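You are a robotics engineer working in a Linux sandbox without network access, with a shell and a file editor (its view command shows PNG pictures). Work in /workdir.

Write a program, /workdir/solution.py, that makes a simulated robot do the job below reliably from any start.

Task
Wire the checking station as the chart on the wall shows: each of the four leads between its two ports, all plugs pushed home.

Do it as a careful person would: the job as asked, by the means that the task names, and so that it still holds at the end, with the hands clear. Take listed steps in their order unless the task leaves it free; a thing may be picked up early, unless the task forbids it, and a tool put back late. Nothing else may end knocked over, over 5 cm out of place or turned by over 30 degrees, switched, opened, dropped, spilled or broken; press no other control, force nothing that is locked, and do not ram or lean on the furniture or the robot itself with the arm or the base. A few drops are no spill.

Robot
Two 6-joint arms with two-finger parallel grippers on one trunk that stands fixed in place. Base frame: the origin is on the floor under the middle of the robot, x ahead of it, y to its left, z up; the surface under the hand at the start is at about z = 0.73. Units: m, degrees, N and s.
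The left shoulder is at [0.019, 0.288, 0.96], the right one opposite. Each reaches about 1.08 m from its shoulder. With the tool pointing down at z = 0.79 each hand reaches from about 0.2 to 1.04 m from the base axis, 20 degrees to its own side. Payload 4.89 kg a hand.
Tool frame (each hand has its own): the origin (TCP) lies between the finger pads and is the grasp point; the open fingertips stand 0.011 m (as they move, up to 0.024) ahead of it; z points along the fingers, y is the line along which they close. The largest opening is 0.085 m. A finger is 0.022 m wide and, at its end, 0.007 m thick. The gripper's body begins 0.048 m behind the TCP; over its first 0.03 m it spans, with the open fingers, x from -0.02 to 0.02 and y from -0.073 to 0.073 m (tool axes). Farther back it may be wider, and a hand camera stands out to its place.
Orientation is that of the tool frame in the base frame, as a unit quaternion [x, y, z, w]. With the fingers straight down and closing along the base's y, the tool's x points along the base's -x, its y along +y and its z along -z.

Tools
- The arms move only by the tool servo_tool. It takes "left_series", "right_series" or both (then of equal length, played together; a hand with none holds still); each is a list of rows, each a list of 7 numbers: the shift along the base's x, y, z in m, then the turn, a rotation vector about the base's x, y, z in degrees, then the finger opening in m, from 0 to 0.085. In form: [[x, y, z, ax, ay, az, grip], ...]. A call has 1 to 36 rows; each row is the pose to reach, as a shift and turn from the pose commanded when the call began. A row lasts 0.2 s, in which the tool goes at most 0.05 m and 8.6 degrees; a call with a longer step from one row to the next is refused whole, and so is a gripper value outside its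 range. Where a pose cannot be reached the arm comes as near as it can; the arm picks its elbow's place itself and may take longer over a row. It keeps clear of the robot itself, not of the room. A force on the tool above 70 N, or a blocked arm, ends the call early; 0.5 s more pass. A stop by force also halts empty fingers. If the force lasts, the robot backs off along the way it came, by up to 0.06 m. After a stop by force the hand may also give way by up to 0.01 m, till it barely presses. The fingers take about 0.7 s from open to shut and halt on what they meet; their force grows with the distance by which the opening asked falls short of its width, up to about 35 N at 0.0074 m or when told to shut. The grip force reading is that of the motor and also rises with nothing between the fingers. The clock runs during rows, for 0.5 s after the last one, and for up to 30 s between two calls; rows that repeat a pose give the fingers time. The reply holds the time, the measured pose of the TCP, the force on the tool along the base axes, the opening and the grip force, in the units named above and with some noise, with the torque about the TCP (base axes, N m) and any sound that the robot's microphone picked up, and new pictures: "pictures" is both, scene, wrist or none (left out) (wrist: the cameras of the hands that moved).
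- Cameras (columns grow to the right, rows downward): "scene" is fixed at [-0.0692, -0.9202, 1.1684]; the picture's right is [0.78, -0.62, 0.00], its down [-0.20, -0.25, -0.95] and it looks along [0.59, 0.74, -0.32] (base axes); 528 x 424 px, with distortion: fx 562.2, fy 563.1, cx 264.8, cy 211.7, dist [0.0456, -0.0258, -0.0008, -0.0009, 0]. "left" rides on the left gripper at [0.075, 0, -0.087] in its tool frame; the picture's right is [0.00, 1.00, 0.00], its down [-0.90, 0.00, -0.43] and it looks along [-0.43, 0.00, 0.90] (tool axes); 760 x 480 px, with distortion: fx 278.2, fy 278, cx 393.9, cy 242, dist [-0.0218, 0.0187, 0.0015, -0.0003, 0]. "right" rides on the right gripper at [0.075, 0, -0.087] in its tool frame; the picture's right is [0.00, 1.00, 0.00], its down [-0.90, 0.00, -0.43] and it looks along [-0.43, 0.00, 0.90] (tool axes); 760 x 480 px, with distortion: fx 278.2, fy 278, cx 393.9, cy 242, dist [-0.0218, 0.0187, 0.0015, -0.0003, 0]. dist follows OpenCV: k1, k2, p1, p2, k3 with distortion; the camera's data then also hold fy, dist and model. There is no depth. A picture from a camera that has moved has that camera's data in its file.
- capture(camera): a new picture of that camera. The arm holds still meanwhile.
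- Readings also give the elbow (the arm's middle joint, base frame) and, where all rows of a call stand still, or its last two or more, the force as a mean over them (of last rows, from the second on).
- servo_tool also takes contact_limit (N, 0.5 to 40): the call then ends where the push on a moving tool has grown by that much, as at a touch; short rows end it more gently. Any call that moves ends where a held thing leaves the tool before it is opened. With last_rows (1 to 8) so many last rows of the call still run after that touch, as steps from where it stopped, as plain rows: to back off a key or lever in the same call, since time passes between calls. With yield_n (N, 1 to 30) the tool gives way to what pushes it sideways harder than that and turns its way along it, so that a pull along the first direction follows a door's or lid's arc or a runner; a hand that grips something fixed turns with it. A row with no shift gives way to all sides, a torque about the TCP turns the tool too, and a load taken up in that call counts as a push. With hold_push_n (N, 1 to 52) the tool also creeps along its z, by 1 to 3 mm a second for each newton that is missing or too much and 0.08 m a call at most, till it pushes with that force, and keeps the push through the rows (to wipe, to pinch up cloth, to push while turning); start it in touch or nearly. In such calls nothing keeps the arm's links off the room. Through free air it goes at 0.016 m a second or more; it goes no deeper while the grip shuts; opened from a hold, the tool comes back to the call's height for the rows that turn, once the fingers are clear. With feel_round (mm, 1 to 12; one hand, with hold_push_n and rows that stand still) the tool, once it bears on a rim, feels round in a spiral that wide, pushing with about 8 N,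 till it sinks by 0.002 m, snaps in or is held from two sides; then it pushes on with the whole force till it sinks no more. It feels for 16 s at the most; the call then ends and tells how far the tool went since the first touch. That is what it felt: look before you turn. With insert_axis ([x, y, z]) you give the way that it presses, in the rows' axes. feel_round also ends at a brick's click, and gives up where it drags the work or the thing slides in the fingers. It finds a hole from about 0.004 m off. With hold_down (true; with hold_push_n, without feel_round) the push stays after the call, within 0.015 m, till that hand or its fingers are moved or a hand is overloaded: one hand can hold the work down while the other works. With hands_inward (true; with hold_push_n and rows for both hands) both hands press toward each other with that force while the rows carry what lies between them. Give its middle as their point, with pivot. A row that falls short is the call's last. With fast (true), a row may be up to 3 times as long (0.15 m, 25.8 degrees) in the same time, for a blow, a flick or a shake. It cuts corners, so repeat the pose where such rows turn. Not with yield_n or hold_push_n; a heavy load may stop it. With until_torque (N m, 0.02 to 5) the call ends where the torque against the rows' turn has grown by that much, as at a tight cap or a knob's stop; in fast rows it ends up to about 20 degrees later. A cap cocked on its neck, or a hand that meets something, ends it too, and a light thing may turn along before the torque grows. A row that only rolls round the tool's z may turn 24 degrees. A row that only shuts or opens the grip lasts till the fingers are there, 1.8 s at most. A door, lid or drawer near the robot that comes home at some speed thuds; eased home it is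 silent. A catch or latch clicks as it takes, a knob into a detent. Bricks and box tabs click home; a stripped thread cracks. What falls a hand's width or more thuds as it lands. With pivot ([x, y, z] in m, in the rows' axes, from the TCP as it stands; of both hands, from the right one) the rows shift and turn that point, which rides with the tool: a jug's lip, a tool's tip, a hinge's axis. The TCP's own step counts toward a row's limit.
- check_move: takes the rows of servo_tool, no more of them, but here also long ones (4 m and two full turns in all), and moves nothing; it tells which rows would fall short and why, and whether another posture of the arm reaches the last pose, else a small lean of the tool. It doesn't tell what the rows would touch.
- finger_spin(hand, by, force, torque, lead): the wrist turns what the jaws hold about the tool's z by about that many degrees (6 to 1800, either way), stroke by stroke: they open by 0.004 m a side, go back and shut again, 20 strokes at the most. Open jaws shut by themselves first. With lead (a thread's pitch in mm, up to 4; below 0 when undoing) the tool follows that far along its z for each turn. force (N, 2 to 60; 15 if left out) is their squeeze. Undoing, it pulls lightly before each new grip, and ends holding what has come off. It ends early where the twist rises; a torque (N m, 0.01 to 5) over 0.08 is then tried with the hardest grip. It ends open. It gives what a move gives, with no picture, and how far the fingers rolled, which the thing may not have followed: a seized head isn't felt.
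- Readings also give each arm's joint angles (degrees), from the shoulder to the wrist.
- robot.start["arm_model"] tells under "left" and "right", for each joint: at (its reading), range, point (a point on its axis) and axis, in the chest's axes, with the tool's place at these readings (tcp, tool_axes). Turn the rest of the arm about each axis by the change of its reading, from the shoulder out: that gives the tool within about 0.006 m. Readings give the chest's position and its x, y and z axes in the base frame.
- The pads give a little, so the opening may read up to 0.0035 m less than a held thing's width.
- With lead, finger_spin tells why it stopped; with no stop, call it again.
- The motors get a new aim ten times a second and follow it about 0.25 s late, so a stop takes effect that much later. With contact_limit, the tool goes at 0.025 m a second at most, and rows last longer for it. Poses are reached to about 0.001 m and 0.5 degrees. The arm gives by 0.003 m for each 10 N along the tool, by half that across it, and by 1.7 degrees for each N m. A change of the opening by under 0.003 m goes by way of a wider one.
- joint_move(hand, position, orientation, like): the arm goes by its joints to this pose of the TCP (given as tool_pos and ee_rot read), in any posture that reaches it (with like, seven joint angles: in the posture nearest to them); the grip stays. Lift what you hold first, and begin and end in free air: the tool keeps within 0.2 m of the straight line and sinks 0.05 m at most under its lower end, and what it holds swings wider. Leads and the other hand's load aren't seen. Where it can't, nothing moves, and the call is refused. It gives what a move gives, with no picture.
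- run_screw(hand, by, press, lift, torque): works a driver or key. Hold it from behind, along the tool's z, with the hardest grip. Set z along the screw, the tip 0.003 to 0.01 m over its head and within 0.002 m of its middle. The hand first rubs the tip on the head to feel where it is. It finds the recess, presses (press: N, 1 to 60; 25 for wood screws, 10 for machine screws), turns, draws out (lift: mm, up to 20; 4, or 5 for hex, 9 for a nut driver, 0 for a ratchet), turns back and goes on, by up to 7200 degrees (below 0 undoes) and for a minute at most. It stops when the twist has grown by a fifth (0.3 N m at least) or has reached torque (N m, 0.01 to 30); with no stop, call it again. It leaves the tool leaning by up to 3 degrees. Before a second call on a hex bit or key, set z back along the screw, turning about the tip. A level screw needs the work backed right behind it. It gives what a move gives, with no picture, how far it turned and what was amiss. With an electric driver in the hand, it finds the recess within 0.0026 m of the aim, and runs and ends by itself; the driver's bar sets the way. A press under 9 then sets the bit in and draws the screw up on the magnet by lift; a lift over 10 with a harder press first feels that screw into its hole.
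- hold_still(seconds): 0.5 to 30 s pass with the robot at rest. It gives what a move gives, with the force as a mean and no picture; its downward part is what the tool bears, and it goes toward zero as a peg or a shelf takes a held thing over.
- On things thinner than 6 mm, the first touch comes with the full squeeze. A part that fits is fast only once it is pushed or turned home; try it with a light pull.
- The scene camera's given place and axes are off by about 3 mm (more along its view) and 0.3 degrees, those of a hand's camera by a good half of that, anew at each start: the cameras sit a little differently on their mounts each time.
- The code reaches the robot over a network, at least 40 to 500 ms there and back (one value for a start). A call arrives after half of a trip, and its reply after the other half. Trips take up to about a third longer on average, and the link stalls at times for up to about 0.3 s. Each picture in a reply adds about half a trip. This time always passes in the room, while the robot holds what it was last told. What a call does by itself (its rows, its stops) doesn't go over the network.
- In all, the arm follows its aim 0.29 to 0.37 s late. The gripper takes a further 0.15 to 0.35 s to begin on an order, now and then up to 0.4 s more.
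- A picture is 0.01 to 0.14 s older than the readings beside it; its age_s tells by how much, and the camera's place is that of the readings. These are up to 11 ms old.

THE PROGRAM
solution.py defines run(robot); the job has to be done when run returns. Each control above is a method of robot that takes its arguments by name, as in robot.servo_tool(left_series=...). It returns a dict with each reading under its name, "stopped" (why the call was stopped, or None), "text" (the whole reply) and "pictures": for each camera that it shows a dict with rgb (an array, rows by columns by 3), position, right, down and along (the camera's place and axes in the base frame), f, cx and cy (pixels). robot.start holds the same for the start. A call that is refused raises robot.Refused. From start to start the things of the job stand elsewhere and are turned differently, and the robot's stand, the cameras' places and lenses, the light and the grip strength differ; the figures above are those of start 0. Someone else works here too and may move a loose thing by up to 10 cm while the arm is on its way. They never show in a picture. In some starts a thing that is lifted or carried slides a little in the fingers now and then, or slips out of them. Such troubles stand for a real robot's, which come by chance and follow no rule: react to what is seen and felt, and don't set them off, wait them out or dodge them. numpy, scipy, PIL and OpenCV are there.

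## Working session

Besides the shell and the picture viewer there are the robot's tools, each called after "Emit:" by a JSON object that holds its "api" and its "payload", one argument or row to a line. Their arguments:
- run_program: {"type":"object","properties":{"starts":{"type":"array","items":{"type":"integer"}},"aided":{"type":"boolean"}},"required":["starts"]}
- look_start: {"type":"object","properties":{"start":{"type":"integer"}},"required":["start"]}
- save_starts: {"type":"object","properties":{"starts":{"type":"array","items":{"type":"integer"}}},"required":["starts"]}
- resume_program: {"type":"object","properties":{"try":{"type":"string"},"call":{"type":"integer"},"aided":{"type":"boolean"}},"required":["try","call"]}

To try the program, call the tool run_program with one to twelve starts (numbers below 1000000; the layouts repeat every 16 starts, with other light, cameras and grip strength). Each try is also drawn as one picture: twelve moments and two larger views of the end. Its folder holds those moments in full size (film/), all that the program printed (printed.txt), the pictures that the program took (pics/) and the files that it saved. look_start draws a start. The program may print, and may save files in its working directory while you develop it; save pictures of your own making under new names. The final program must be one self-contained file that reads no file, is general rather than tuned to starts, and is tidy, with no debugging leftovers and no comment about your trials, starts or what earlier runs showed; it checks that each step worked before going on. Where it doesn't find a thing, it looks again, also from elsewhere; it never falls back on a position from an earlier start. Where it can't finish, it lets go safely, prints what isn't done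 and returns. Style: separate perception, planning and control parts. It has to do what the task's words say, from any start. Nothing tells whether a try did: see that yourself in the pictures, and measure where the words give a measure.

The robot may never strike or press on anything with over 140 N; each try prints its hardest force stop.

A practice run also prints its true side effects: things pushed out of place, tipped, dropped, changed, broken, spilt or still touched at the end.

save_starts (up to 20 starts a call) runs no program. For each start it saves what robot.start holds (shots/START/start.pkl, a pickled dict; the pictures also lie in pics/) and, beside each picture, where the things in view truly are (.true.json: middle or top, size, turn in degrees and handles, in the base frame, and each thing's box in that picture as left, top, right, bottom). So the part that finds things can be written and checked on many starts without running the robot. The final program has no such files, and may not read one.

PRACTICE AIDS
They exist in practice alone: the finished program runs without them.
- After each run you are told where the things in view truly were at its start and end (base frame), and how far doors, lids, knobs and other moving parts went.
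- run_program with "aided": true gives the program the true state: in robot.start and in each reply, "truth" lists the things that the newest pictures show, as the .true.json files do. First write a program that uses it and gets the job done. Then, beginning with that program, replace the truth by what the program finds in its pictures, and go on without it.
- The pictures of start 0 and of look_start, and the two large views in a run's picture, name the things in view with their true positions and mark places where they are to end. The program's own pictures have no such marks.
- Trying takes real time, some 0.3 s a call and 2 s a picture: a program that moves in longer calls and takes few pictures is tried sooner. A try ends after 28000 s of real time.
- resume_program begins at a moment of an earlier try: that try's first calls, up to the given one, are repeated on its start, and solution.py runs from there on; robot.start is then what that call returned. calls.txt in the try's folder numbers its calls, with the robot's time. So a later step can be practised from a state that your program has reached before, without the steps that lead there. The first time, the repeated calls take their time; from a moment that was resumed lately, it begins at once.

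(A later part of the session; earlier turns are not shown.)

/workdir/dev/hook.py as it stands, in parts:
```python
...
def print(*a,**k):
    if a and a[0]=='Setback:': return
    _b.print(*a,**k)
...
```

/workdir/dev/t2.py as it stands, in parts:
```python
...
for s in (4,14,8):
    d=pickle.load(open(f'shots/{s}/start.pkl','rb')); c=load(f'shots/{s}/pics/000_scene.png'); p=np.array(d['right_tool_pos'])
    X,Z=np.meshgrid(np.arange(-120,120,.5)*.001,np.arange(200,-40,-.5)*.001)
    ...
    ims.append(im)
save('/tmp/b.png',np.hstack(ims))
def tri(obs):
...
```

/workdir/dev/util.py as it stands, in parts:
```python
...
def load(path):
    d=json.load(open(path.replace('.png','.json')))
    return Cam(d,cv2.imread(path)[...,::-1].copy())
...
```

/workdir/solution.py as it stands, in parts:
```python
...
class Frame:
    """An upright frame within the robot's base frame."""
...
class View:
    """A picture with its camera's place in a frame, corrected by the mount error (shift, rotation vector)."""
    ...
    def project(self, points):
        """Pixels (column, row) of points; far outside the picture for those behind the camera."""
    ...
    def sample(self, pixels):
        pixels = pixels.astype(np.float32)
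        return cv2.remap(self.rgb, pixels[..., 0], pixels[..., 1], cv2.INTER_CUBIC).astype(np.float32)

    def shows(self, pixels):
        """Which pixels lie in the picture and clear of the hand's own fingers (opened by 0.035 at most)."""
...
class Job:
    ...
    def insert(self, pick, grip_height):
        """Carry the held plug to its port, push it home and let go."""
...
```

Emit:
{"api": "run_program", "payload": {
  "starts": [208,209,210,211,212,213,214,215,216,217]
}}

```text
start 208: the program ran to its end; ended at 704 s after 235 calls; force stops 0; side effects: none; picture: runs/034_start208/film.png
truly, at the start (base frame, m): red lead middle [0.505, 0.103, 0.733]; red lead plug middle [0.474, 0.276, 0.736], turned 11.0 degrees; red lead plug middle [0.544, -0.068, 0.736], turned -169.0 degrees; blue lead middle [0.525, 0.012, 0.734]; blue lead plug middle [0.522, 0.188, 0.736], turned 7.0 degrees; blue lead plug middle [0.531, -0.164, 0.736], turned -178.0 degrees; white lead middle [0.422, -0.347, 0.732]; white lead plug middle [0.394, -0.174, 0.735], turned 11.0 degrees; white lead plug middle [0.458, -0.519, 0.735], turned -169.0 degrees; black lead middle [0.383, -0.245, 0.734]; black lead plug middle [0.423, -0.072, 0.736], turned -14.0 degrees; black lead plug middle [0.334, -0.417, 0.736], turned 165.0 degrees
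truly, at the end (base frame, m): red lead middle [0.452, 0.109, 0.751]; red lead plug middle [0.541, 0.059, 0.772], turned -90.0 degrees; red lead plug middle [0.541, 0.16, 0.772], turned -90.0 degrees; blue lead middle [0.451, -0.08, 0.75]; blue lead plug middle [0.541, 0.005, 0.772], turned -90.0 degrees; blue lead plug middle [0.54, -0.16, 0.771], turned -89.0 degrees; white lead middle [0.468, -0.16, 0.757]; white lead plug middle [0.54, -0.272, 0.772], turned -90.0 degrees; white lead plug middle [0.54, -0.049, 0.772], turned -90.0 degrees; black lead middle [0.444, -0.382, 0.751]; black lead plug middle [0.543, -0.328, 0.772], turned -90.0 degrees; black lead plug middle [0.543, -0.43, 0.772], turned -90.0 degrees
All four leads are plugged in and checked.

start 209: the program ran to its end; ended at 667 s after 228 calls; force stops 0; side effects: none; picture: runs/034_start209/film.png
truly, at the start (base frame, m): red lead middle [0.44, 0.096, 0.733]; red lead plug middle [0.428, 0.271, 0.736], turned 5.0 degrees; red lead plug middle [0.459, -0.079, 0.736], turned -175.0 degrees; blue lead middle [0.389, 0.201, 0.733]; blue lead plug middle [0.401, 0.377, 0.736], turned -3.0 degrees; blue lead plug middle [0.385, 0.026, 0.736], turned 177.0 degrees; white lead middle [0.354, -0.35, 0.732]; white lead plug middle [0.381, -0.177, 0.735], turned -8.0 degrees; white lead plug middle [0.334, -0.525, 0.735], turned 172.0 degrees; black lead middle [0.464, -0.384, 0.733]; black lead plug middle [0.486, -0.208, 0.736], turned -6.0 degrees; black lead plug middle [0.449, -0.562, 0.736], turned 174.0 degrees
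truly, at the end (base frame, m): red lead middle [0.402, 0.109, 0.751]; red lead plug middle [0.491, 0.059, 0.772], turned -90.0 degrees; red lead plug middle [0.491, 0.16, 0.772], turned -90.0 degrees; blue lead middle [0.401, -0.077, 0.751]; blue lead plug middle [0.491, 0.005, 0.772], turned -90.0 degrees; blue lead plug middle [0.491, -0.16, 0.772], turned -90.0 degrees; white lead middle [0.412, -0.16, 0.752]; white lead plug middle [0.491, -0.049, 0.772], turned -90.0 degrees; white lead plug middle [0.491, -0.272, 0.772], turned -90.0 degrees; black lead middle [0.403, -0.377, 0.75]; black lead plug middle [0.493, -0.43, 0.772], turned -90.0 degrees; black lead plug middle [0.493, -0.328, 0.772], turned -90.0 degrees
All four leads are plugged in and checked.

start 210: the program ran to its end; ended at 715 s after 235 calls; force stops 0; side effects: none; picture: runs/034_start210/film.png
truly, at the start (base frame, m): red lead middle [0.66, 0.259, 0.734]; red lead plug middle [0.647, 0.433, 0.736], turned 7.0 degrees; red lead plug middle [0.686, 0.085, 0.736], turned -170.0 degrees; blue lead middle [0.622, 0.213, 0.733]; blue lead plug middle [0.695, 0.362, 0.736], turned -14.0 degrees; blue lead plug middle [0.576, 0.051, 0.736], turned 172.0 degrees; white lead middle [0.647, -0.232, 0.732]; white lead plug middle [0.648, -0.056, 0.735], turned 1.0 degrees; white lead plug middle [0.653, -0.407, 0.735], turned -179.0 degrees; black lead middle [0.5, -0.215, 0.733]; black lead plug middle [0.487, -0.037, 0.736], turned 6.0 degrees; black lead plug middle [0.522, -0.391, 0.736], turned -174.0 degrees
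truly, at the end (base frame, m): red lead middle [0.602, 0.208, 0.75]; red lead plug middle [0.691, 0.159, 0.772], turned -90.0 degrees; red lead plug middle [0.691, 0.26, 0.772], turned -90.0 degrees; blue lead middle [0.609, 0.023, 0.747]; blue lead plug middle [0.691, -0.06, 0.772], turned -90.0 degrees; blue lead plug middle [0.691, 0.105, 0.771], turned -90.0 degrees; white lead middle [0.611, -0.06, 0.751]; white lead plug middle [0.691, 0.051, 0.772], turned -90.0 degrees; white lead plug middle [0.69, -0.172, 0.772], turned -90.0 degrees; black lead middle [0.603, -0.278, 0.75]; black lead plug middle [0.693, -0.33, 0.772], turned -90.0 degrees; black lead plug middle [0.693, -0.228, 0.772], turned -90.0 degrees
All four leads are plugged in and checked.

start 211: the program ran to its end; ended at 714 s after 241 calls; force stops 0; side effects: none; picture: runs/034_start211/film.png
truly, at the start (base frame, m): red lead middle [0.565, 0.276, 0.733]; red lead plug middle [0.606, 0.447, 0.736], turned -12.0 degrees; red lead plug middle [0.533, 0.104, 0.736], turned 168.0 degrees; blue lead middle [0.427, 0.088, 0.733]; blue lead plug middle [0.461, 0.261, 0.736], turned -10.0 degrees; blue lead plug middle [0.401, -0.086, 0.736], turned 170.0 degrees; white lead middle [0.558, -0.168, 0.732]; white lead plug middle [0.54, 0.006, 0.735], turned 7.0 degrees; white lead plug middle [0.583, -0.342, 0.735], turned -173.0 degrees; black lead middle [0.539, -0.291, 0.733]; black lead plug middle [0.501, -0.118, 0.736], turned 14.0 degrees; black lead plug middle [0.586, -0.463, 0.736], turned -166.0 degrees
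truly, at the end (base frame, m): red lead middle [0.495, 0.207, 0.75]; red lead plug middle [0.591, 0.26, 0.771], turned -90.0 degrees; red lead plug middle [0.591, 0.159, 0.772], turned -90.0 degrees; blue lead middle [0.509, 0.023, 0.749]; blue lead plug middle [0.591, -0.06, 0.772], turned -90.0 degrees; blue lead plug middle [0.591, 0.105, 0.772], turned -90.0 degrees; white lead middle [0.511, -0.06, 0.752]; white lead plug middle [0.59, 0.051, 0.772], turned -90.0 degrees; white lead plug middle [0.59, -0.172, 0.772], turned -90.0 degrees; black lead middle [0.503, -0.278, 0.75]; black lead plug middle [0.593, -0.33, 0.772], turned -90.0 degrees; black lead plug middle [0.593, -0.228, 0.772], turned -90.0 degrees
All four leads are plugged in and checked.

start 212: the program ran to its end; ended at 729 s after 238 calls; force stops 0; side effects: none; picture: runs/034_start212/film.png
truly, at the start (base frame, m): red lead middle [0.637, 0.32, 0.733]; red lead plug middle [0.678, 0.492, 0.736], turned -15.0 degrees; red lead plug middle [0.61, 0.146, 0.736], turned 169.0 degrees; blue lead middle [0.447, 0.126, 0.733]; blue lead plug middle [0.461, 0.301, 0.736], turned -3.0 degrees; blue lead plug middle [0.441, -0.05, 0.736], turned 177.0 degrees; white lead middle [0.554, -0.21, 0.732]; white lead plug middle [0.562, -0.035, 0.735], turned -1.0 degrees; white lead plug middle [0.553, -0.386, 0.735], turned 179.0 degrees; black lead middle [0.622, -0.287, 0.733]; black lead plug middle [0.593, -0.112, 0.736], turned 11.0 degrees; black lead plug middle [0.659, -0.462, 0.736], turned -169.0 degrees
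truly, at the end (base frame, m): red lead middle [0.552, 0.208, 0.75]; red lead plug middle [0.641, 0.159, 0.772], turned -90.0 degrees; red lead plug middle [0.641, 0.26, 0.772], turned -90.0 degrees; blue lead middle [0.551, 0.022, 0.751]; blue lead plug middle [0.641, 0.105, 0.772], turned -90.0 degrees; blue lead plug middle [0.641, -0.06, 0.772], turned -90.0 degrees; white lead middle [0.562, -0.06, 0.752]; white lead plug middle [0.64, 0.051, 0.772], turned -90.0 degrees; white lead plug middle [0.64, -0.172, 0.772], turned -90.0 degrees; black lead middle [0.553, -0.275, 0.75]; black lead plug middle [0.643, -0.33, 0.772], turned -90.0 degrees; black lead plug middle [0.643, -0.228, 0.772], turned -90.0 degrees
All four leads are plugged in and checked.

start 213: the program ran to its end; ended at 685 s after 229 calls; force stops 0; side effects: none; picture: runs/034_start213/film.png
truly, at the start (base frame, m): red lead middle [0.493, 0.254, 0.733]; red lead plug middle [0.47, 0.428, 0.736], turned 9.0 degrees; red lead plug middle [0.523, 0.081, 0.736], turned -171.0 degrees; blue lead middle [0.35, 0.195, 0.733]; blue lead plug middle [0.341, 0.37, 0.736], turned 4.0 degrees; blue lead plug middle [0.367, 0.02, 0.736], turned -176.0 degrees; white lead middle [0.47, -0.175, 0.733]; white lead plug middle [0.504, -0.001, 0.735], turned -7.0 degrees; white lead plug middle [0.459, -0.349, 0.735], turned 173.0 degrees; black lead middle [0.521, -0.275, 0.733]; black lead plug middle [0.499, -0.097, 0.736], turned 11.0 degrees; black lead plug middle [0.566, -0.447, 0.736], turned -169.0 degrees
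truly, at the end (base frame, m): red lead middle [0.452, 0.208, 0.751]; red lead plug middle [0.541, 0.159, 0.772], turned -90.0 degrees; red lead plug middle [0.541, 0.26, 0.772], turned -90.0 degrees; blue lead middle [0.459, 0.022, 0.749]; blue lead plug middle [0.541, -0.06, 0.772], turned -90.0 degrees; blue lead plug middle [0.541, 0.105, 0.772], turned -90.0 degrees; white lead middle [0.469, -0.055, 0.754]; white lead plug middle [0.541, -0.172, 0.772], turned -90.0 degrees; white lead plug middle [0.541, 0.051, 0.772], turned -90.0 degrees; black lead middle [0.451, -0.275, 0.751]; black lead plug middle [0.543, -0.33, 0.772], turned -90.0 degrees; black lead plug middle [0.543, -0.228, 0.772], turned -90.0 degrees
All four leads are plugged in and checked.

start 214: the program ran to its end; ended at 633 s after 225 calls; force stops 0; side effects: none; picture: runs/034_start214/film.png
truly, at the start (base frame, m): red lead middle [0.496, 0.264, 0.733]; red lead plug middle [0.548, 0.432, 0.736], turned -13.0 degrees; red lead plug middle [0.469, 0.09, 0.736], turned 167.0 degrees; blue lead middle [0.349, 0.15, 0.733]; blue lead plug middle [0.363, 0.325, 0.736], turned -3.0 degrees; blue lead plug middle [0.344, -0.026, 0.736], turned 177.0 degrees; white lead middle [0.28, -0.246, 0.732]; white lead plug middle [0.269, -0.071, 0.735], turned 5.0 degrees; white lead plug middle [0.3, -0.421, 0.735], turned -175.0 degrees; black lead middle [0.45, -0.283, 0.733]; black lead plug middle [0.408, -0.11, 0.736], turned 15.0 degrees; black lead plug middle [0.501, -0.454, 0.736], turned -165.0 degrees
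truly, at the end (base frame, m): red lead middle [0.397, 0.164, 0.752]; red lead plug middle [0.491, 0.109, 0.772], turned -90.0 degrees; red lead plug middle [0.491, 0.21, 0.772], turned -90.0 degrees; blue lead middle [0.401, -0.027, 0.75]; blue lead plug middle [0.491, 0.055, 0.772], turned -90.0 degrees; blue lead plug middle [0.491, -0.11, 0.772], turned -90.0 degrees; white lead middle [0.412, -0.11, 0.752]; white lead plug middle [0.49, 0.001, 0.772], turned -90.0 degrees; white lead plug middle [0.49, -0.222, 0.772], turned -90.0 degrees; black lead middle [0.394, -0.327, 0.751]; black lead plug middle [0.493, -0.278, 0.772], turned -90.0 degrees; black lead plug middle [0.493, -0.38, 0.772], turned -90.0 degrees
All four leads are plugged in and checked.

start 215: the program ran to its end; ended at 685 s after 232 calls; force stops 0; side effects: none; picture: runs/034_start215/film.png
truly, at the start (base frame, m): red lead middle [0.613, 0.148, 0.733]; red lead plug middle [0.59, 0.322, 0.736], turned 9.0 degrees; red lead plug middle [0.645, -0.025, 0.736], turned -171.0 degrees; blue lead middle [0.519, 0.191, 0.733]; blue lead plug middle [0.536, 0.367, 0.736], turned -4.0 degrees; blue lead plug middle [0.511, 0.016, 0.736], turned 176.0 degrees; white lead middle [0.554, -0.341, 0.732]; white lead plug middle [0.62, -0.178, 0.735], turned -21.0 degrees; white lead plug middle [0.495, -0.506, 0.735], turned 159.0 degrees; black lead middle [0.546, -0.198, 0.733]; black lead plug middle [0.604, -0.03, 0.736], turned -18.0 degrees; black lead plug middle [0.496, -0.369, 0.736], turned 162.0 degrees
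truly, at the end (base frame, m): red lead middle [0.551, 0.158, 0.75]; red lead plug middle [0.64, 0.109, 0.771], turned -90.0 degrees; red lead plug middle [0.641, 0.21, 0.772], turned -90.0 degrees; blue lead middle [0.558, -0.027, 0.749]; blue lead plug middle [0.641, -0.11, 0.772], turned -90.0 degrees; blue lead plug middle [0.64, 0.055, 0.772], turned -90.0 degrees; white lead middle [0.569, -0.11, 0.754]; white lead plug middle [0.641, -0.222, 0.772], turned -90.0 degrees; white lead plug middle [0.64, 0.001, 0.772], turned -90.0 degrees; black lead middle [0.553, -0.327, 0.75]; black lead plug middle [0.643, -0.38, 0.772], turned -90.0 degrees; black lead plug middle [0.643, -0.278, 0.772], turned -90.0 degrees
All four leads are plugged in and checked.

start 216: the program ran to its end; ended at 653 s after 229 calls; force stops 0; side effects: none; picture: runs/034_start216/film.png
truly, at the start (base frame, m): red lead middle [0.569, 0.245, 0.733]; red lead plug middle [0.61, 0.416, 0.736], turned -12.0 degrees; red lead plug middle [0.536, 0.072, 0.736], turned 168.0 degrees; blue lead middle [0.507, 0.321, 0.733]; blue lead plug middle [0.549, 0.492, 0.736], turned -12.0 degrees; blue lead plug middle [0.473, 0.149, 0.736], turned 168.0 degrees; white lead middle [0.475, -0.207, 0.732]; white lead plug middle [0.491, -0.038, 0.735], turned -8.0 degrees; white lead plug middle [0.479, -0.375, 0.735], turned 173.0 degrees; black lead middle [0.482, -0.208, 0.734]; black lead plug middle [0.553, -0.043, 0.736], turned -20.0 degrees; black lead plug middle [0.409, -0.373, 0.736], turned 155.0 degrees
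truly, at the end (base frame, m): red lead middle [0.502, 0.211, 0.75]; red lead plug middle [0.591, 0.159, 0.772], turned -90.0 degrees; red lead plug middle [0.591, 0.26, 0.772], turned -90.0 degrees; blue lead middle [0.501, 0.023, 0.751]; blue lead plug middle [0.591, 0.105, 0.772], turned -90.0 degrees; blue lead plug middle [0.591, -0.06, 0.772], turned -90.0 degrees; white lead middle [0.512, -0.06, 0.752]; white lead plug middle [0.59, 0.051, 0.772], turned -90.0 degrees; white lead plug middle [0.591, -0.172, 0.772], turned -90.0 degrees; black lead middle [0.503, -0.279, 0.75]; black lead plug middle [0.593, -0.33, 0.772], turned -90.0 degrees; black lead plug middle [0.593, -0.228, 0.772], turned -90.0 degrees
All four leads are plugged in and checked.

start 217: the program ran to its end; ended at 625 s after 215 calls; force stops 0; side effects: none; picture: runs/034_start217/film.png
truly, at the start (base frame, m): red lead middle [0.615, 0.276, 0.733]; red lead plug middle [0.612, 0.452, 0.736], turned 3.0 degrees; red lead plug middle [0.627, 0.1, 0.736], turned -178.0 degrees; blue lead middle [0.508, 0.192, 0.733]; blue lead plug middle [0.539, 0.365, 0.736], turned -9.0 degrees; blue lead plug middle [0.486, 0.017, 0.736], turned 171.0 degrees; white lead middle [0.567, -0.125, 0.732]; white lead plug middle [0.554, 0.05, 0.735], turned 5.0 degrees; white lead plug middle [0.587, -0.299, 0.735], turned -175.0 degrees; black lead middle [0.622, -0.154, 0.733]; black lead plug middle [0.627, 0.023, 0.736], turned 0.0 degrees; black lead plug middle [0.626, -0.332, 0.736], turned 180.0 degrees
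truly, at the end (base frame, m): red lead middle [0.602, 0.258, 0.751]; red lead plug middle [0.691, 0.209, 0.772], turned -90.0 degrees; red lead plug middle [0.691, 0.31, 0.772], turned -90.0 degrees; blue lead middle [0.601, 0.072, 0.751]; blue lead plug middle [0.691, 0.155, 0.772], turned -90.0 degrees; blue lead plug middle [0.691, -0.01, 0.772], turned -90.0 degrees; white lead middle [0.611, -0.01, 0.752]; white lead plug middle [0.69, 0.101, 0.771], turned -90.0 degrees; white lead plug middle [0.69, -0.122, 0.772], turned -90.0 degrees; black lead middle [0.603, -0.227, 0.75]; black lead plug middle [0.693, -0.28, 0.772], turned -90.0 degrees; black lead plug middle [0.693, -0.178, 0.772], turned -90.0 degrees
All four leads are plugged in and checked.
```

```bash
cd /workdir; cat dev/ends.py; ls runs/034_start208/pics | tail -12; ls runs/034_start208/film; cat runs/034_*/printed.txt | sort | uniq -c; grep -il 'thud' runs/034_*/calls.txt; head -c 600 runs/034_start208/calls.txt
```

```text
import sys,glob,re
for d in sorted(glob.glob('/workdir/runs/%s_*'%sys.argv[1])):
    L=open(d+'/log.txt').read().split('\n')
    print(d.split('/')[-1],[l[:70] for l in L if l.startswith('SETB')],[l for l in L if 'check [' in l or 'Traceback' in l or 'left the tool' in l or 'slid' in l])
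258_right.json
258_right.png
261_right.json
261_right.png
263_right.json
263_right.png
268_left.json
268_left.png
270_left.json
270_left.png
272_left.json
272_left.png
00_0s.png
01_29s.png
02_58s.png
03_107s.png
04_142s.png
05_185s.png
06_220s.png
07_298s.png
08_369s.png
09_476s.png
10_575s.png
11_704s.png
     10 All four leads are plugged in and checked.
1 4.0 s servo_tool
2 6.4 s servo_tool
3 6.7 s capture
4 9.3 s servo_tool
5 9.6 s capture
6 13.1 s servo_tool
7 13.4 s capture
8 16.8 s servo_tool
9 17.1 s capture
10 20.4 s servo_tool
11 20.7 s capture
12 24.6 s servo_tool
13 29.2 s servo_tool
14 29.5 s capture
15 33.0 s servo_tool
16 33.3 s capture
17 36.6 s servo_tool
18 36.9 s capture
19 40.3 s servo_tool
20 40.6 s capture
21 45.2 s servo_tool
22 45.5 s capture
23 48.9 s servo_tool
24 49.1 s capture
25 58.1 s servo_tool
26 62.4 s servo_tool
27 62.7 s capture
28 63.2 s check_move
29 64.7 s servo_tool
30 67.1 s servo_tool
31 69.4 s servo_tool
```

View /workdir/runs/034_start212/film.png

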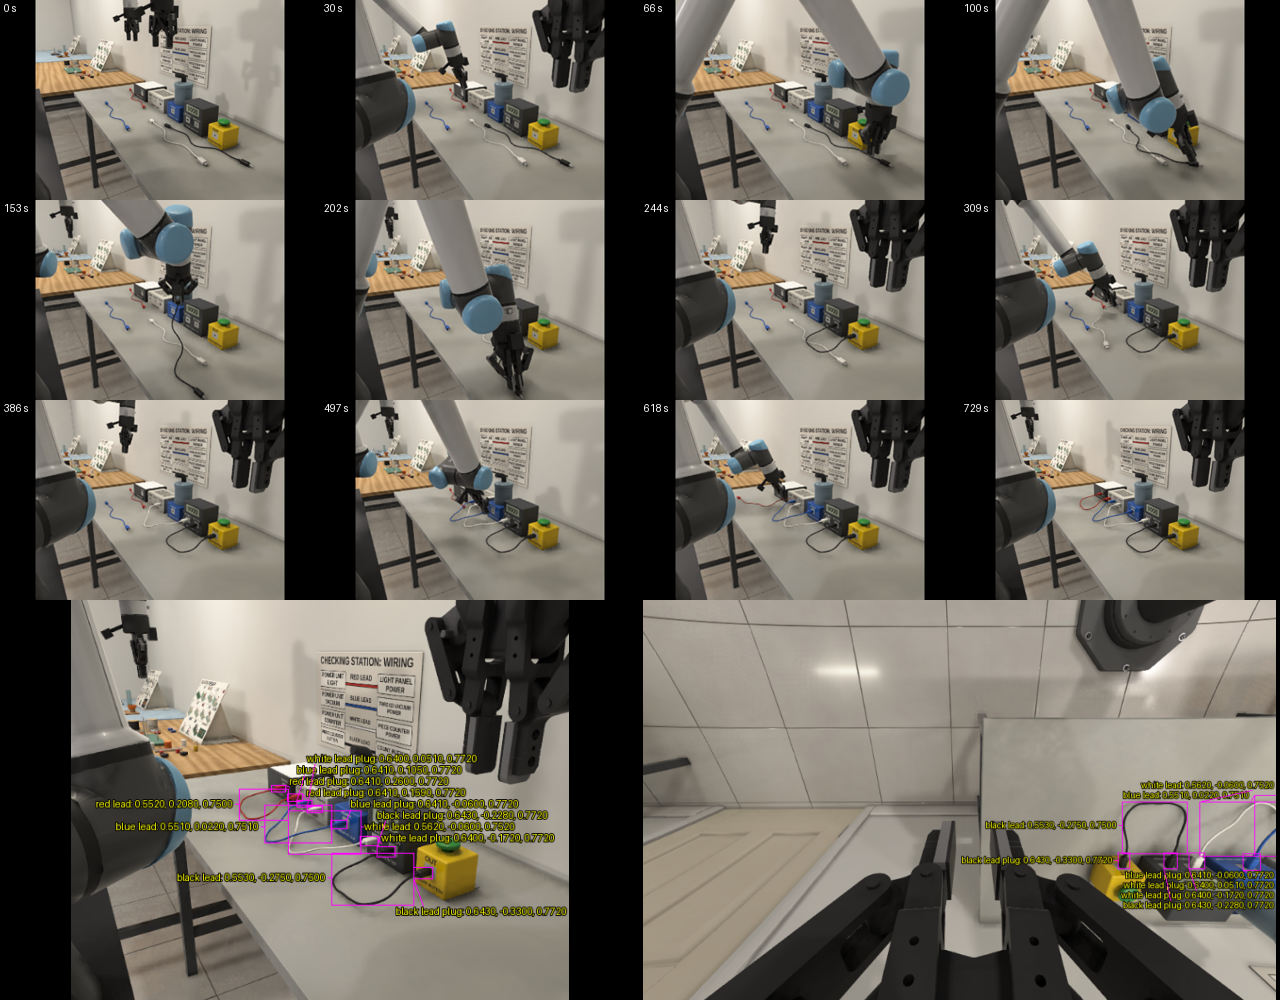

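Emit:
{"api": "run_program", "payload": {
  "starts": [218,219,220,221,222,223,5003,77001,310006,999992]
}}

```text
start 218: the program ran to its end; ended at 748 s after 242 calls; force stops 0; side effects: none; picture: runs/035_start218/film.png
truly, at the start (base frame, m): red lead middle [0.372, 0.195, 0.735]; red lead plug middle [0.422, 0.363, 0.736], turned -15.0 degrees; red lead plug middle [0.335, 0.023, 0.737], turned 167.0 degrees; blue lead middle [0.366, 0.126, 0.734]; blue lead plug middle [0.314, 0.294, 0.736], turned 17.0 degrees; blue lead plug middle [0.428, -0.038, 0.736], turned -160.0 degrees; white lead middle [0.304, -0.288, 0.732]; white lead plug middle [0.328, -0.114, 0.735], turned -7.0 degrees; white lead plug middle [0.287, -0.463, 0.735], turned 173.0 degrees; black lead middle [0.474, -0.296, 0.733]; black lead plug middle [0.458, -0.119, 0.736], turned 7.0 degrees; black lead plug middle [0.499, -0.473, 0.736], turned -173.0 degrees
truly, at the end (base frame, m): red lead middle [0.395, 0.158, 0.751]; red lead plug middle [0.491, 0.21, 0.772], turned -90.0 degrees; red lead plug middle [0.49, 0.109, 0.773], turned -90.0 degrees; blue lead middle [0.41, -0.025, 0.748]; blue lead plug middle [0.491, -0.11, 0.772], turned -90.0 degrees; blue lead plug middle [0.491, 0.055, 0.772], turned -90.0 degrees; white lead middle [0.417, -0.111, 0.758]; white lead plug middle [0.49, -0.222, 0.772], turned -90.0 degrees; white lead plug middle [0.49, 0.001, 0.772], turned -90.0 degrees; black lead middle [0.403, -0.327, 0.75]; black lead plug middle [0.493, -0.38, 0.772], turned -90.0 degrees; black lead plug middle [0.493, -0.278, 0.772], turned -90.0 degrees
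All four leads are plugged in and checked.

start 219: the program ran to its end; ended at 686 s after 247 calls; force stops 0; side effects: none; picture: runs/035_start219/film.png
truly, at the start (base frame, m): red lead middle [0.547, 0.265, 0.733]; red lead plug middle [0.598, 0.433, 0.736], turned -13.0 degrees; red lead plug middle [0.52, 0.091, 0.736], turned 167.0 degrees; blue lead middle [0.506, 0.17, 0.733]; blue lead plug middle [0.525, 0.346, 0.736], turned 0.0 degrees; blue lead plug middle [0.523, -0.005, 0.736], turned 180.0 degrees; white lead middle [0.429, -0.286, 0.732]; white lead plug middle [0.439, -0.111, 0.735], turned -2.0 degrees; white lead plug middle [0.427, -0.461, 0.735], turned 178.0 degrees; black lead middle [0.511, -0.297, 0.733]; black lead plug middle [0.521, -0.12, 0.736], turned -2.0 degrees; black lead plug middle [0.509, -0.475, 0.736], turned 178.0 degrees
truly, at the end (base frame, m): red lead middle [0.447, 0.164, 0.751]; red lead plug middle [0.54, 0.109, 0.771], turned -90.0 degrees; red lead plug middle [0.541, 0.21, 0.772], turned -90.0 degrees; blue lead middle [0.451, -0.032, 0.751]; blue lead plug middle [0.541, 0.055, 0.772], turned -90.0 degrees; blue lead plug middle [0.541, -0.11, 0.772], turned -90.0 degrees; white lead middle [0.461, -0.11, 0.751]; white lead plug middle [0.54, 0.001, 0.771], turned -90.0 degrees; white lead plug middle [0.541, -0.222, 0.772], turned -90.0 degrees; black lead middle [0.453, -0.327, 0.75]; black lead plug middle [0.543, -0.38, 0.772], turned -90.0 degrees; black lead plug middle [0.543, -0.278, 0.772], turned -90.0 degrees
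All four leads are plugged in and checked.

start 220: the program ran to its end; ended at 675 s after 225 calls; force stops 0; side effects: none; picture: runs/035_start220/film.png
truly, at the start (base frame, m): red lead middle [0.61, 0.129, 0.733]; red lead plug middle [0.652, 0.3, 0.736], turned -10.0 degrees; red lead plug middle [0.567, -0.043, 0.736], turned 165.0 degrees; blue lead middle [0.554, 0.156, 0.734]; blue lead plug middle [0.504, 0.324, 0.736], turned 15.0 degrees; blue lead plug middle [0.62, -0.005, 0.737], turned -161.0 degrees; white lead middle [0.548, -0.37, 0.732]; white lead plug middle [0.508, -0.199, 0.735], turned 15.0 degrees; white lead plug middle [0.596, -0.539, 0.735], turned -166.0 degrees; black lead middle [0.609, -0.345, 0.733]; black lead plug middle [0.591, -0.168, 0.736], turned 7.0 degrees; black lead plug middle [0.635, -0.521, 0.736], turned -173.0 degrees
truly, at the end (base frame, m): red lead middle [0.545, 0.11, 0.751]; red lead plug middle [0.641, 0.16, 0.772], turned -90.0 degrees; red lead plug middle [0.641, 0.059, 0.772], turned -90.0 degrees; blue lead middle [0.559, -0.078, 0.75]; blue lead plug middle [0.641, -0.16, 0.772], turned -90.0 degrees; blue lead plug middle [0.641, 0.005, 0.772], turned -90.0 degrees; white lead middle [0.57, -0.161, 0.753]; white lead plug middle [0.64, -0.272, 0.772], turned -90.0 degrees; white lead plug middle [0.64, -0.049, 0.772], turned -90.0 degrees; black lead middle [0.544, -0.378, 0.751]; black lead plug middle [0.643, -0.328, 0.772], turned -90.0 degrees; black lead plug middle [0.643, -0.43, 0.772], turned -90.0 degrees
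All four leads are plugged in and checked.

start 221: the program ran to its end; ended at 579 s after 202 calls; force stops 0; side effects: none; picture: runs/035_start221/film.png
truly, at the start (base frame, m): red lead middle [0.532, 0.174, 0.733]; red lead plug middle [0.496, 0.346, 0.736], turned 13.0 degrees; red lead plug middle [0.576, 0.003, 0.736], turned -167.0 degrees; blue lead middle [0.468, 0.258, 0.733]; blue lead plug middle [0.442, 0.432, 0.736], turned 10.0 degrees; blue lead plug middle [0.503, 0.086, 0.736], turned -170.0 degrees; white lead middle [0.48, -0.224, 0.732]; white lead plug middle [0.484, -0.048, 0.735], turned 0.0 degrees; white lead plug middle [0.484, -0.399, 0.735], turned 180.0 degrees; black lead middle [0.419, -0.123, 0.733]; black lead plug middle [0.417, 0.055, 0.736], turned 2.0 degrees; black lead plug middle [0.429, -0.301, 0.736], turned -178.0 degrees
truly, at the end (base frame, m): red lead middle [0.502, 0.259, 0.751]; red lead plug middle [0.591, 0.209, 0.772], turned -90.0 degrees; red lead plug middle [0.591, 0.31, 0.772], turned -90.0 degrees; blue lead middle [0.509, 0.073, 0.749]; blue lead plug middle [0.591, -0.01, 0.772], turned -90.0 degrees; blue lead plug middle [0.591, 0.155, 0.772], turned -90.0 degrees; white lead middle [0.519, -0.01, 0.755]; white lead plug middle [0.591, -0.122, 0.772], turned -90.0 degrees; white lead plug middle [0.59, 0.101, 0.772], turned -90.0 degrees; black lead middle [0.503, -0.227, 0.75]; black lead plug middle [0.593, -0.28, 0.772], turned -90.0 degrees; black lead plug middle [0.593, -0.178, 0.772], turned -90.0 degrees
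All four leads are plugged in and checked.

start 222: the program ran to its end; ended at 623 s after 211 calls; force stops 0; side effects: none; picture: runs/035_start222/film.png
truly, at the start (base frame, m): red lead middle [0.573, 0.271, 0.733]; red lead plug middle [0.564, 0.447, 0.736], turned 4.0 degrees; red lead plug middle [0.59, 0.096, 0.736], turned -176.0 degrees; blue lead middle [0.401, 0.148, 0.733]; blue lead plug middle [0.389, 0.324, 0.736], turned 6.0 degrees; blue lead plug middle [0.422, -0.026, 0.736], turned -175.0 degrees; white lead middle [0.423, -0.157, 0.732]; white lead plug middle [0.383, 0.014, 0.735], turned 15.0 degrees; white lead plug middle [0.471, -0.326, 0.735], turned -166.0 degrees; black lead middle [0.549, -0.292, 0.733]; black lead plug middle [0.563, -0.115, 0.736], turned -3.0 degrees; black lead plug middle [0.542, -0.47, 0.736], turned 177.0 degrees
truly, at the end (base frame, m): red lead middle [0.502, 0.208, 0.751]; red lead plug middle [0.591, 0.159, 0.772], turned -90.0 degrees; red lead plug middle [0.591, 0.26, 0.772], turned -90.0 degrees; blue lead middle [0.509, 0.022, 0.749]; blue lead plug middle [0.591, -0.06, 0.772], turned -90.0 degrees; blue lead plug middle [0.591, 0.105, 0.772], turned -90.0 degrees; white lead middle [0.519, -0.06, 0.754]; white lead plug middle [0.591, -0.172, 0.772], turned -90.0 degrees; black lead middle [0.503, -0.277, 0.75]; black lead plug middle [0.593, -0.33, 0.772], turned -90.0 degrees; black lead plug middle [0.593, -0.228, 0.772], turned -90.0 degrees
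All four leads are plugged in and checked.

start 223: the program ran to its end; ended at 628 s after 226 calls; force stops 0; side effects: none; picture: runs/035_start223/film.png
truly, at the start (base frame, m): red lead middle [0.487, 0.17, 0.734]; red lead plug middle [0.48, 0.346, 0.736], turned 0.0 degrees; red lead plug middle [0.483, -0.006, 0.736], turned -180.0 degrees; blue lead middle [0.517, 0.346, 0.733]; blue lead plug middle [0.578, 0.511, 0.736], turned -19.0 degrees; blue lead plug middle [0.463, 0.179, 0.736], turned 161.0 degrees; white lead middle [0.554, -0.163, 0.732]; white lead plug middle [0.554, 0.012, 0.735], turned 1.0 degrees; white lead plug middle [0.562, -0.339, 0.735], turned -179.0 degrees; black lead middle [0.477, -0.085, 0.733]; black lead plug middle [0.527, 0.085, 0.736], turned -15.0 degrees; black lead plug middle [0.434, -0.258, 0.736], turned 165.0 degrees
truly, at the end (base frame, m): red lead middle [0.554, 0.259, 0.75]; red lead plug middle [0.641, 0.209, 0.772], turned -90.0 degrees; red lead plug middle [0.64, 0.31, 0.771], turned -90.0 degrees; blue lead middle [0.551, 0.073, 0.75]; blue lead plug middle [0.641, 0.155, 0.772], turned -90.0 degrees; blue lead plug middle [0.64, -0.01, 0.771], turned -90.0 degrees; white lead middle [0.569, -0.01, 0.754]; white lead plug middle [0.64, -0.122, 0.772], turned -90.0 degrees; white lead plug middle [0.64, 0.101, 0.772], turned -90.0 degrees; black lead middle [0.553, -0.228, 0.75]; black lead plug middle [0.643, -0.28, 0.772], turned -90.0 degrees; black lead plug middle [0.643, -0.178, 0.772], turned -90.0 degrees
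All four leads are plugged in and checked.

start 5003: the program ran to its end; ended at 697 s after 251 calls; force stops 0; side effects: none; picture: runs/035_start5003/film.png
truly, at the start (base frame, m): red lead middle [0.547, 0.265, 0.733]; red lead plug middle [0.598, 0.433, 0.736], turned -13.0 degrees; red lead plug middle [0.52, 0.091, 0.736], turned 167.0 degrees; blue lead middle [0.506, 0.17, 0.733]; blue lead plug middle [0.525, 0.346, 0.736], turned 0.0 degrees; blue lead plug middle [0.523, -0.005, 0.736], turned 180.0 degrees; white lead middle [0.429, -0.286, 0.732]; white lead plug middle [0.439, -0.111, 0.735], turned -2.0 degrees; white lead plug middle [0.427, -0.461, 0.735], turned 178.0 degrees; black lead middle [0.511, -0.297, 0.733]; black lead plug middle [0.521, -0.12, 0.736], turned -2.0 degrees; black lead plug middle [0.509, -0.475, 0.736], turned 178.0 degrees
truly, at the end (base frame, m): red lead middle [0.448, 0.164, 0.751]; red lead plug middle [0.541, 0.109, 0.772], turned -90.0 degrees; red lead plug middle [0.541, 0.21, 0.772], turned -90.0 degrees; blue lead middle [0.45, -0.032, 0.751]; blue lead plug middle [0.541, 0.055, 0.772], turned -90.0 degrees; blue lead plug middle [0.541, -0.11, 0.772], turned -90.0 degrees; white lead middle [0.462, -0.11, 0.752]; white lead plug middle [0.54, 0.001, 0.772], turned -90.0 degrees; white lead plug middle [0.541, -0.222, 0.772], turned -90.0 degrees; black lead middle [0.453, -0.327, 0.75]; black lead plug middle [0.543, -0.38, 0.772], turned -90.0 degrees; black lead plug middle [0.543, -0.278, 0.772], turned -90.0 degrees
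All four leads are plugged in and checked.

start 77001: the program ran to its end; ended at 577 s after 209 calls; force stops 0; side effects: none; picture: runs/035_start77001/film.png
truly, at the start (base frame, m): red lead middle [0.615, 0.276, 0.733]; red lead plug middle [0.612, 0.452, 0.736], turned 3.0 degrees; red lead plug middle [0.627, 0.1, 0.736], turned -178.0 degrees; blue lead middle [0.508, 0.192, 0.733]; blue lead plug middle [0.539, 0.365, 0.736], turned -9.0 degrees; blue lead plug middle [0.486, 0.017, 0.736], turned 171.0 degrees; white lead middle [0.567, -0.125, 0.732]; white lead plug middle [0.554, 0.05, 0.735], turned 5.0 degrees; white lead plug middle [0.587, -0.299, 0.735], turned -175.0 degrees; black lead middle [0.622, -0.154, 0.733]; black lead plug middle [0.627, 0.023, 0.736], turned 0.0 degrees; black lead plug middle [0.626, -0.332, 0.736], turned 180.0 degrees
truly, at the end (base frame, m): red lead middle [0.602, 0.259, 0.751]; red lead plug middle [0.691, 0.209, 0.772], turned -90.0 degrees; red lead plug middle [0.691, 0.31, 0.772], turned -90.0 degrees; blue lead middle [0.601, 0.073, 0.751]; blue lead plug middle [0.691, 0.155, 0.772], turned -90.0 degrees; blue lead plug middle [0.691, -0.01, 0.772], turned -91.0 degrees; white lead middle [0.611, -0.01, 0.752]; white lead plug middle [0.69, 0.101, 0.772], turned -90.0 degrees; white lead plug middle [0.691, -0.122, 0.772], turned -90.0 degrees; black lead middle [0.603, -0.227, 0.75]; black lead plug middle [0.693, -0.28, 0.772], turned -90.0 degrees; black lead plug middle [0.693, -0.178, 0.772], turned -90.0 degrees
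All four leads are plugged in and checked.

start 310006: the program ran to its end; ended at 646 s after 221 calls; force stops 0; side effects: none; picture: runs/035_start310006/film.png
truly, at the start (base frame, m): red lead middle [0.496, 0.265, 0.733]; red lead plug middle [0.548, 0.433, 0.736], turned -13.0 degrees; red lead plug middle [0.469, 0.09, 0.736], turned 167.0 degrees; blue lead middle [0.349, 0.15, 0.733]; blue lead plug middle [0.363, 0.326, 0.736], turned -3.0 degrees; blue lead plug middle [0.344, -0.025, 0.736], turned 177.0 degrees; white lead middle [0.28, -0.246, 0.732]; white lead plug middle [0.269, -0.071, 0.735], turned 5.0 degrees; white lead plug middle [0.3, -0.421, 0.735], turned -175.0 degrees; black lead middle [0.451, -0.283, 0.733]; black lead plug middle [0.408, -0.11, 0.736], turned 15.0 degrees; black lead plug middle [0.501, -0.454, 0.736], turned -165.0 degrees
truly, at the end (base frame, m): red lead middle [0.397, 0.163, 0.752]; red lead plug middle [0.491, 0.109, 0.772], turned -90.0 degrees; red lead plug middle [0.491, 0.21, 0.772], turned -89.0 degrees; blue lead middle [0.401, -0.028, 0.751]; blue lead plug middle [0.491, 0.055, 0.772], turned -90.0 degrees; blue lead plug middle [0.491, -0.11, 0.772], turned -90.0 degrees; white lead middle [0.412, -0.11, 0.752]; white lead plug middle [0.491, 0.001, 0.772], turned -90.0 degrees; white lead plug middle [0.491, -0.222, 0.772], turned -90.0 degrees; black lead middle [0.394, -0.328, 0.751]; black lead plug middle [0.493, -0.278, 0.772], turned -90.0 degrees; black lead plug middle [0.493, -0.38, 0.772], turned -90.0 degrees
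All four leads are plugged in and checked.

start 999992: the program ran to its end; ended at 683 s after 231 calls; force stops 0; side effects: none; picture: runs/035_start999992/film.png
truly, at the start (base frame, m): red lead middle [0.569, 0.245, 0.733]; red lead plug middle [0.61, 0.416, 0.736], turned -12.0 degrees; red lead plug middle [0.536, 0.072, 0.736], turned 168.0 degrees; blue lead middle [0.507, 0.322, 0.733]; blue lead plug middle [0.549, 0.492, 0.736], turned -12.0 degrees; blue lead plug middle [0.473, 0.149, 0.736], turned 168.0 degrees; white lead middle [0.475, -0.207, 0.732]; white lead plug middle [0.491, -0.038, 0.735], turned -8.0 degrees; white lead plug middle [0.479, -0.375, 0.735], turned 173.0 degrees; black lead middle [0.482, -0.208, 0.734]; black lead plug middle [0.553, -0.043, 0.736], turned -20.0 degrees; black lead plug middle [0.41, -0.373, 0.736], turned 155.0 degrees
truly, at the end (base frame, m): red lead middle [0.502, 0.211, 0.75]; red lead plug middle [0.591, 0.159, 0.772], turned -90.0 degrees; red lead plug middle [0.591, 0.26, 0.772], turned -90.0 degrees; blue lead middle [0.501, 0.023, 0.751]; blue lead plug middle [0.591, 0.105, 0.772], turned -90.0 degrees; blue lead plug middle [0.591, -0.06, 0.772], turned -90.0 degrees; white lead middle [0.512, -0.06, 0.752]; white lead plug middle [0.59, 0.051, 0.772], turned -90.0 degrees; white lead plug middle [0.591, -0.172, 0.772], turned -90.0 degrees; black lead middle [0.503, -0.278, 0.75]; black lead plug middle [0.593, -0.33, 0.772], turned -90.0 degrees; black lead plug middle [0.593, -0.228, 0.772], turned -90.0 degrees
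All four leads are plugged in and checked.
```

```bash
cd /workdir; export OMP_NUM_THREADS=1; cat runs/035_*/printed.txt | sort | uniq -c; ls runs/035_start222/pics | head -8;  python3 - <<'EOF'
import glob,cv2,numpy as np,json
from PIL import Image
ps=sorted(glob.glob('runs/035_start222/pics/*.png'))[-8:]
ims=[cv2.resize(cv2.imread(p)[130:330,250:550],None,fx=1.3,fy=1.3,interpolation=cv2.INTER_CUBIC) for p in ps]
cv2.imwrite('/tmp/a.png',np.vstack([np.hstack(ims[:4]),np.hstack(ims[4:])]))
print(ps); print(json.load(open(ps[0][:-3]+'json')))
EOF
```

```text
     10 All four leads are plugged in and checked.
000_left.json
000_left.png
000_right.json
000_right.png
000_scene.json
000_scene.png
004_right.json
004_right.png
['runs/035_start222/pics/229_right.png', 'runs/035_start222/pics/231_right.png', 'runs/035_start222/pics/233_right.png', 'runs/035_start222/pics/235_right.png', 'runs/035_start222/pics/241_left.png', 'runs/035_start222/pics/243_left.png', 'runs/035_start222/pics/245_left.png', 'runs/035_start222/pics/247_left.png']
{'position': [0.579, -0.3294, 0.9536], 'right': [-0.6389, -0.7693, 0.0], 'down': [-0.7564, 0.6281, 0.1826], 'along': [-0.1404, 0.1166, -0.9833], 'f': 278.2, 'cx': 393.9, 'cy': 242.0, 'fy': 278.0, 'dist': [-0.0218, 0.0187, 0.0015, -0.0003, 0], 'model': 'radial', 'age_s': 0.031}
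```

View /tmp/a.png

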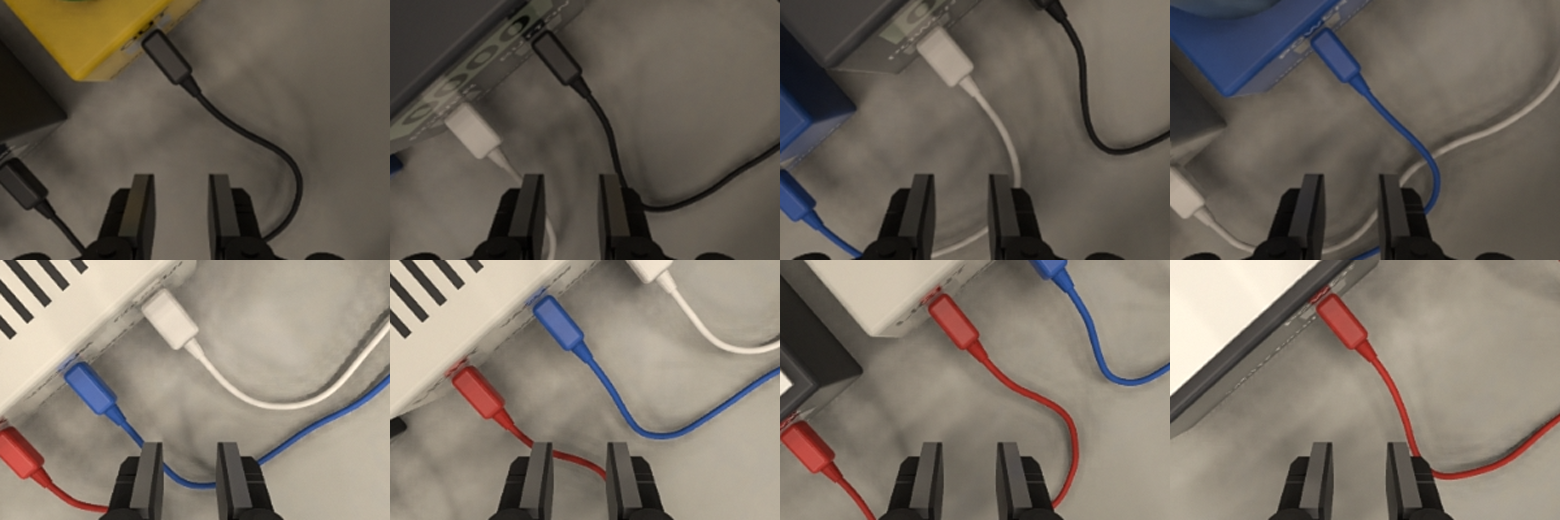

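```bash
cd /workdir; export OMP_NUM_THREADS=1; cat > /tmp/chk.py <<'EOF'
import glob,cv2,numpy as np,json,sys
sys.path.insert(0,'/workdir')
from solution import *
OUT={208:(.555,-.43),209:(.505,-.43),210:(.705,-.33),211:(.605,-.33),212:(.655,-.33),213:(.555,-.33),214:(.505,-.38),215:(.655,-.38),216:(.605,-.33),217:(.705,-.28),218:(.505,-.38),219:(.555,-.38),220:(.655,-.43),221:(.605,-.28),222:(.605,-.33),223:(.655,-.28),5003:(.555,-.38),77001:(.705,-.28),310006:(.505,-.38),999992:(.605,-.33)}
def view(p,F,img=None):
    d=json.load(open(p[:-3]+'json')); d['rgb']=cv2.imread(img or p); d['position']=np.array(d['position']); return View(d,F)
charts,strips=[],[]
for s,(x,y) in OUT.items():
    d=glob.glob('runs/03[45]_start%d'%s)[0]; F=Frame((x,y,.73))
    z,yy=np.meshgrid(np.arange(.47,.13,-.0013),np.arange(.56,.12,-.0014),indexing='ij')
    P=np.stack([np.full_like(z,.228),yy,z],-1)
    fr=[]
    for f in sorted(glob.glob(d+'/film/*.png')):
        v=view(d+'/pics/000_scene.png',F,f); fr.append(v.sample(v.project(P)))
    c=np.median(fr,axis=0).clip(0,255).astype(np.uint8); cv2.putText(c,str(s),(3,16),0,.55,(0,0,255),2); charts.append(c)
    z,yy=np.meshgrid(np.arange(.071,.008,-.0005),np.arange(.52,.345,-.0005),indexing='ij')
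    P=np.stack([np.zeros_like(z),yy,z],-1); best=None
    for p in sorted(glob.glob(d+'/pics/0[0-3]*_left.png'))[1:]:
        v=view(p,F); px=v.project(P); a=np.linalg.norm(px[0,175]-px[-1,175])*v.shows(px).mean()**3
        if best is None or a>best[0]: best=a,v.sample(px)
    c=best[1].clip(0,255).astype(np.uint8); cv2.putText(c,str(s),(3,122),0,.45,(0,0,255),1); strips.append(c)
cv2.imwrite('/tmp/a.png',np.vstack([np.hstack(charts[k:k+5]) for k in range(0,20,5)]))
cv2.imwrite('/tmp/b.png',np.vstack([np.hstack(strips[k:k+4]) for k in range(0,20,4)]))
EOF
python3 /tmp/chk.py; rm -rf __pycache__
```

```text
(no output)
```

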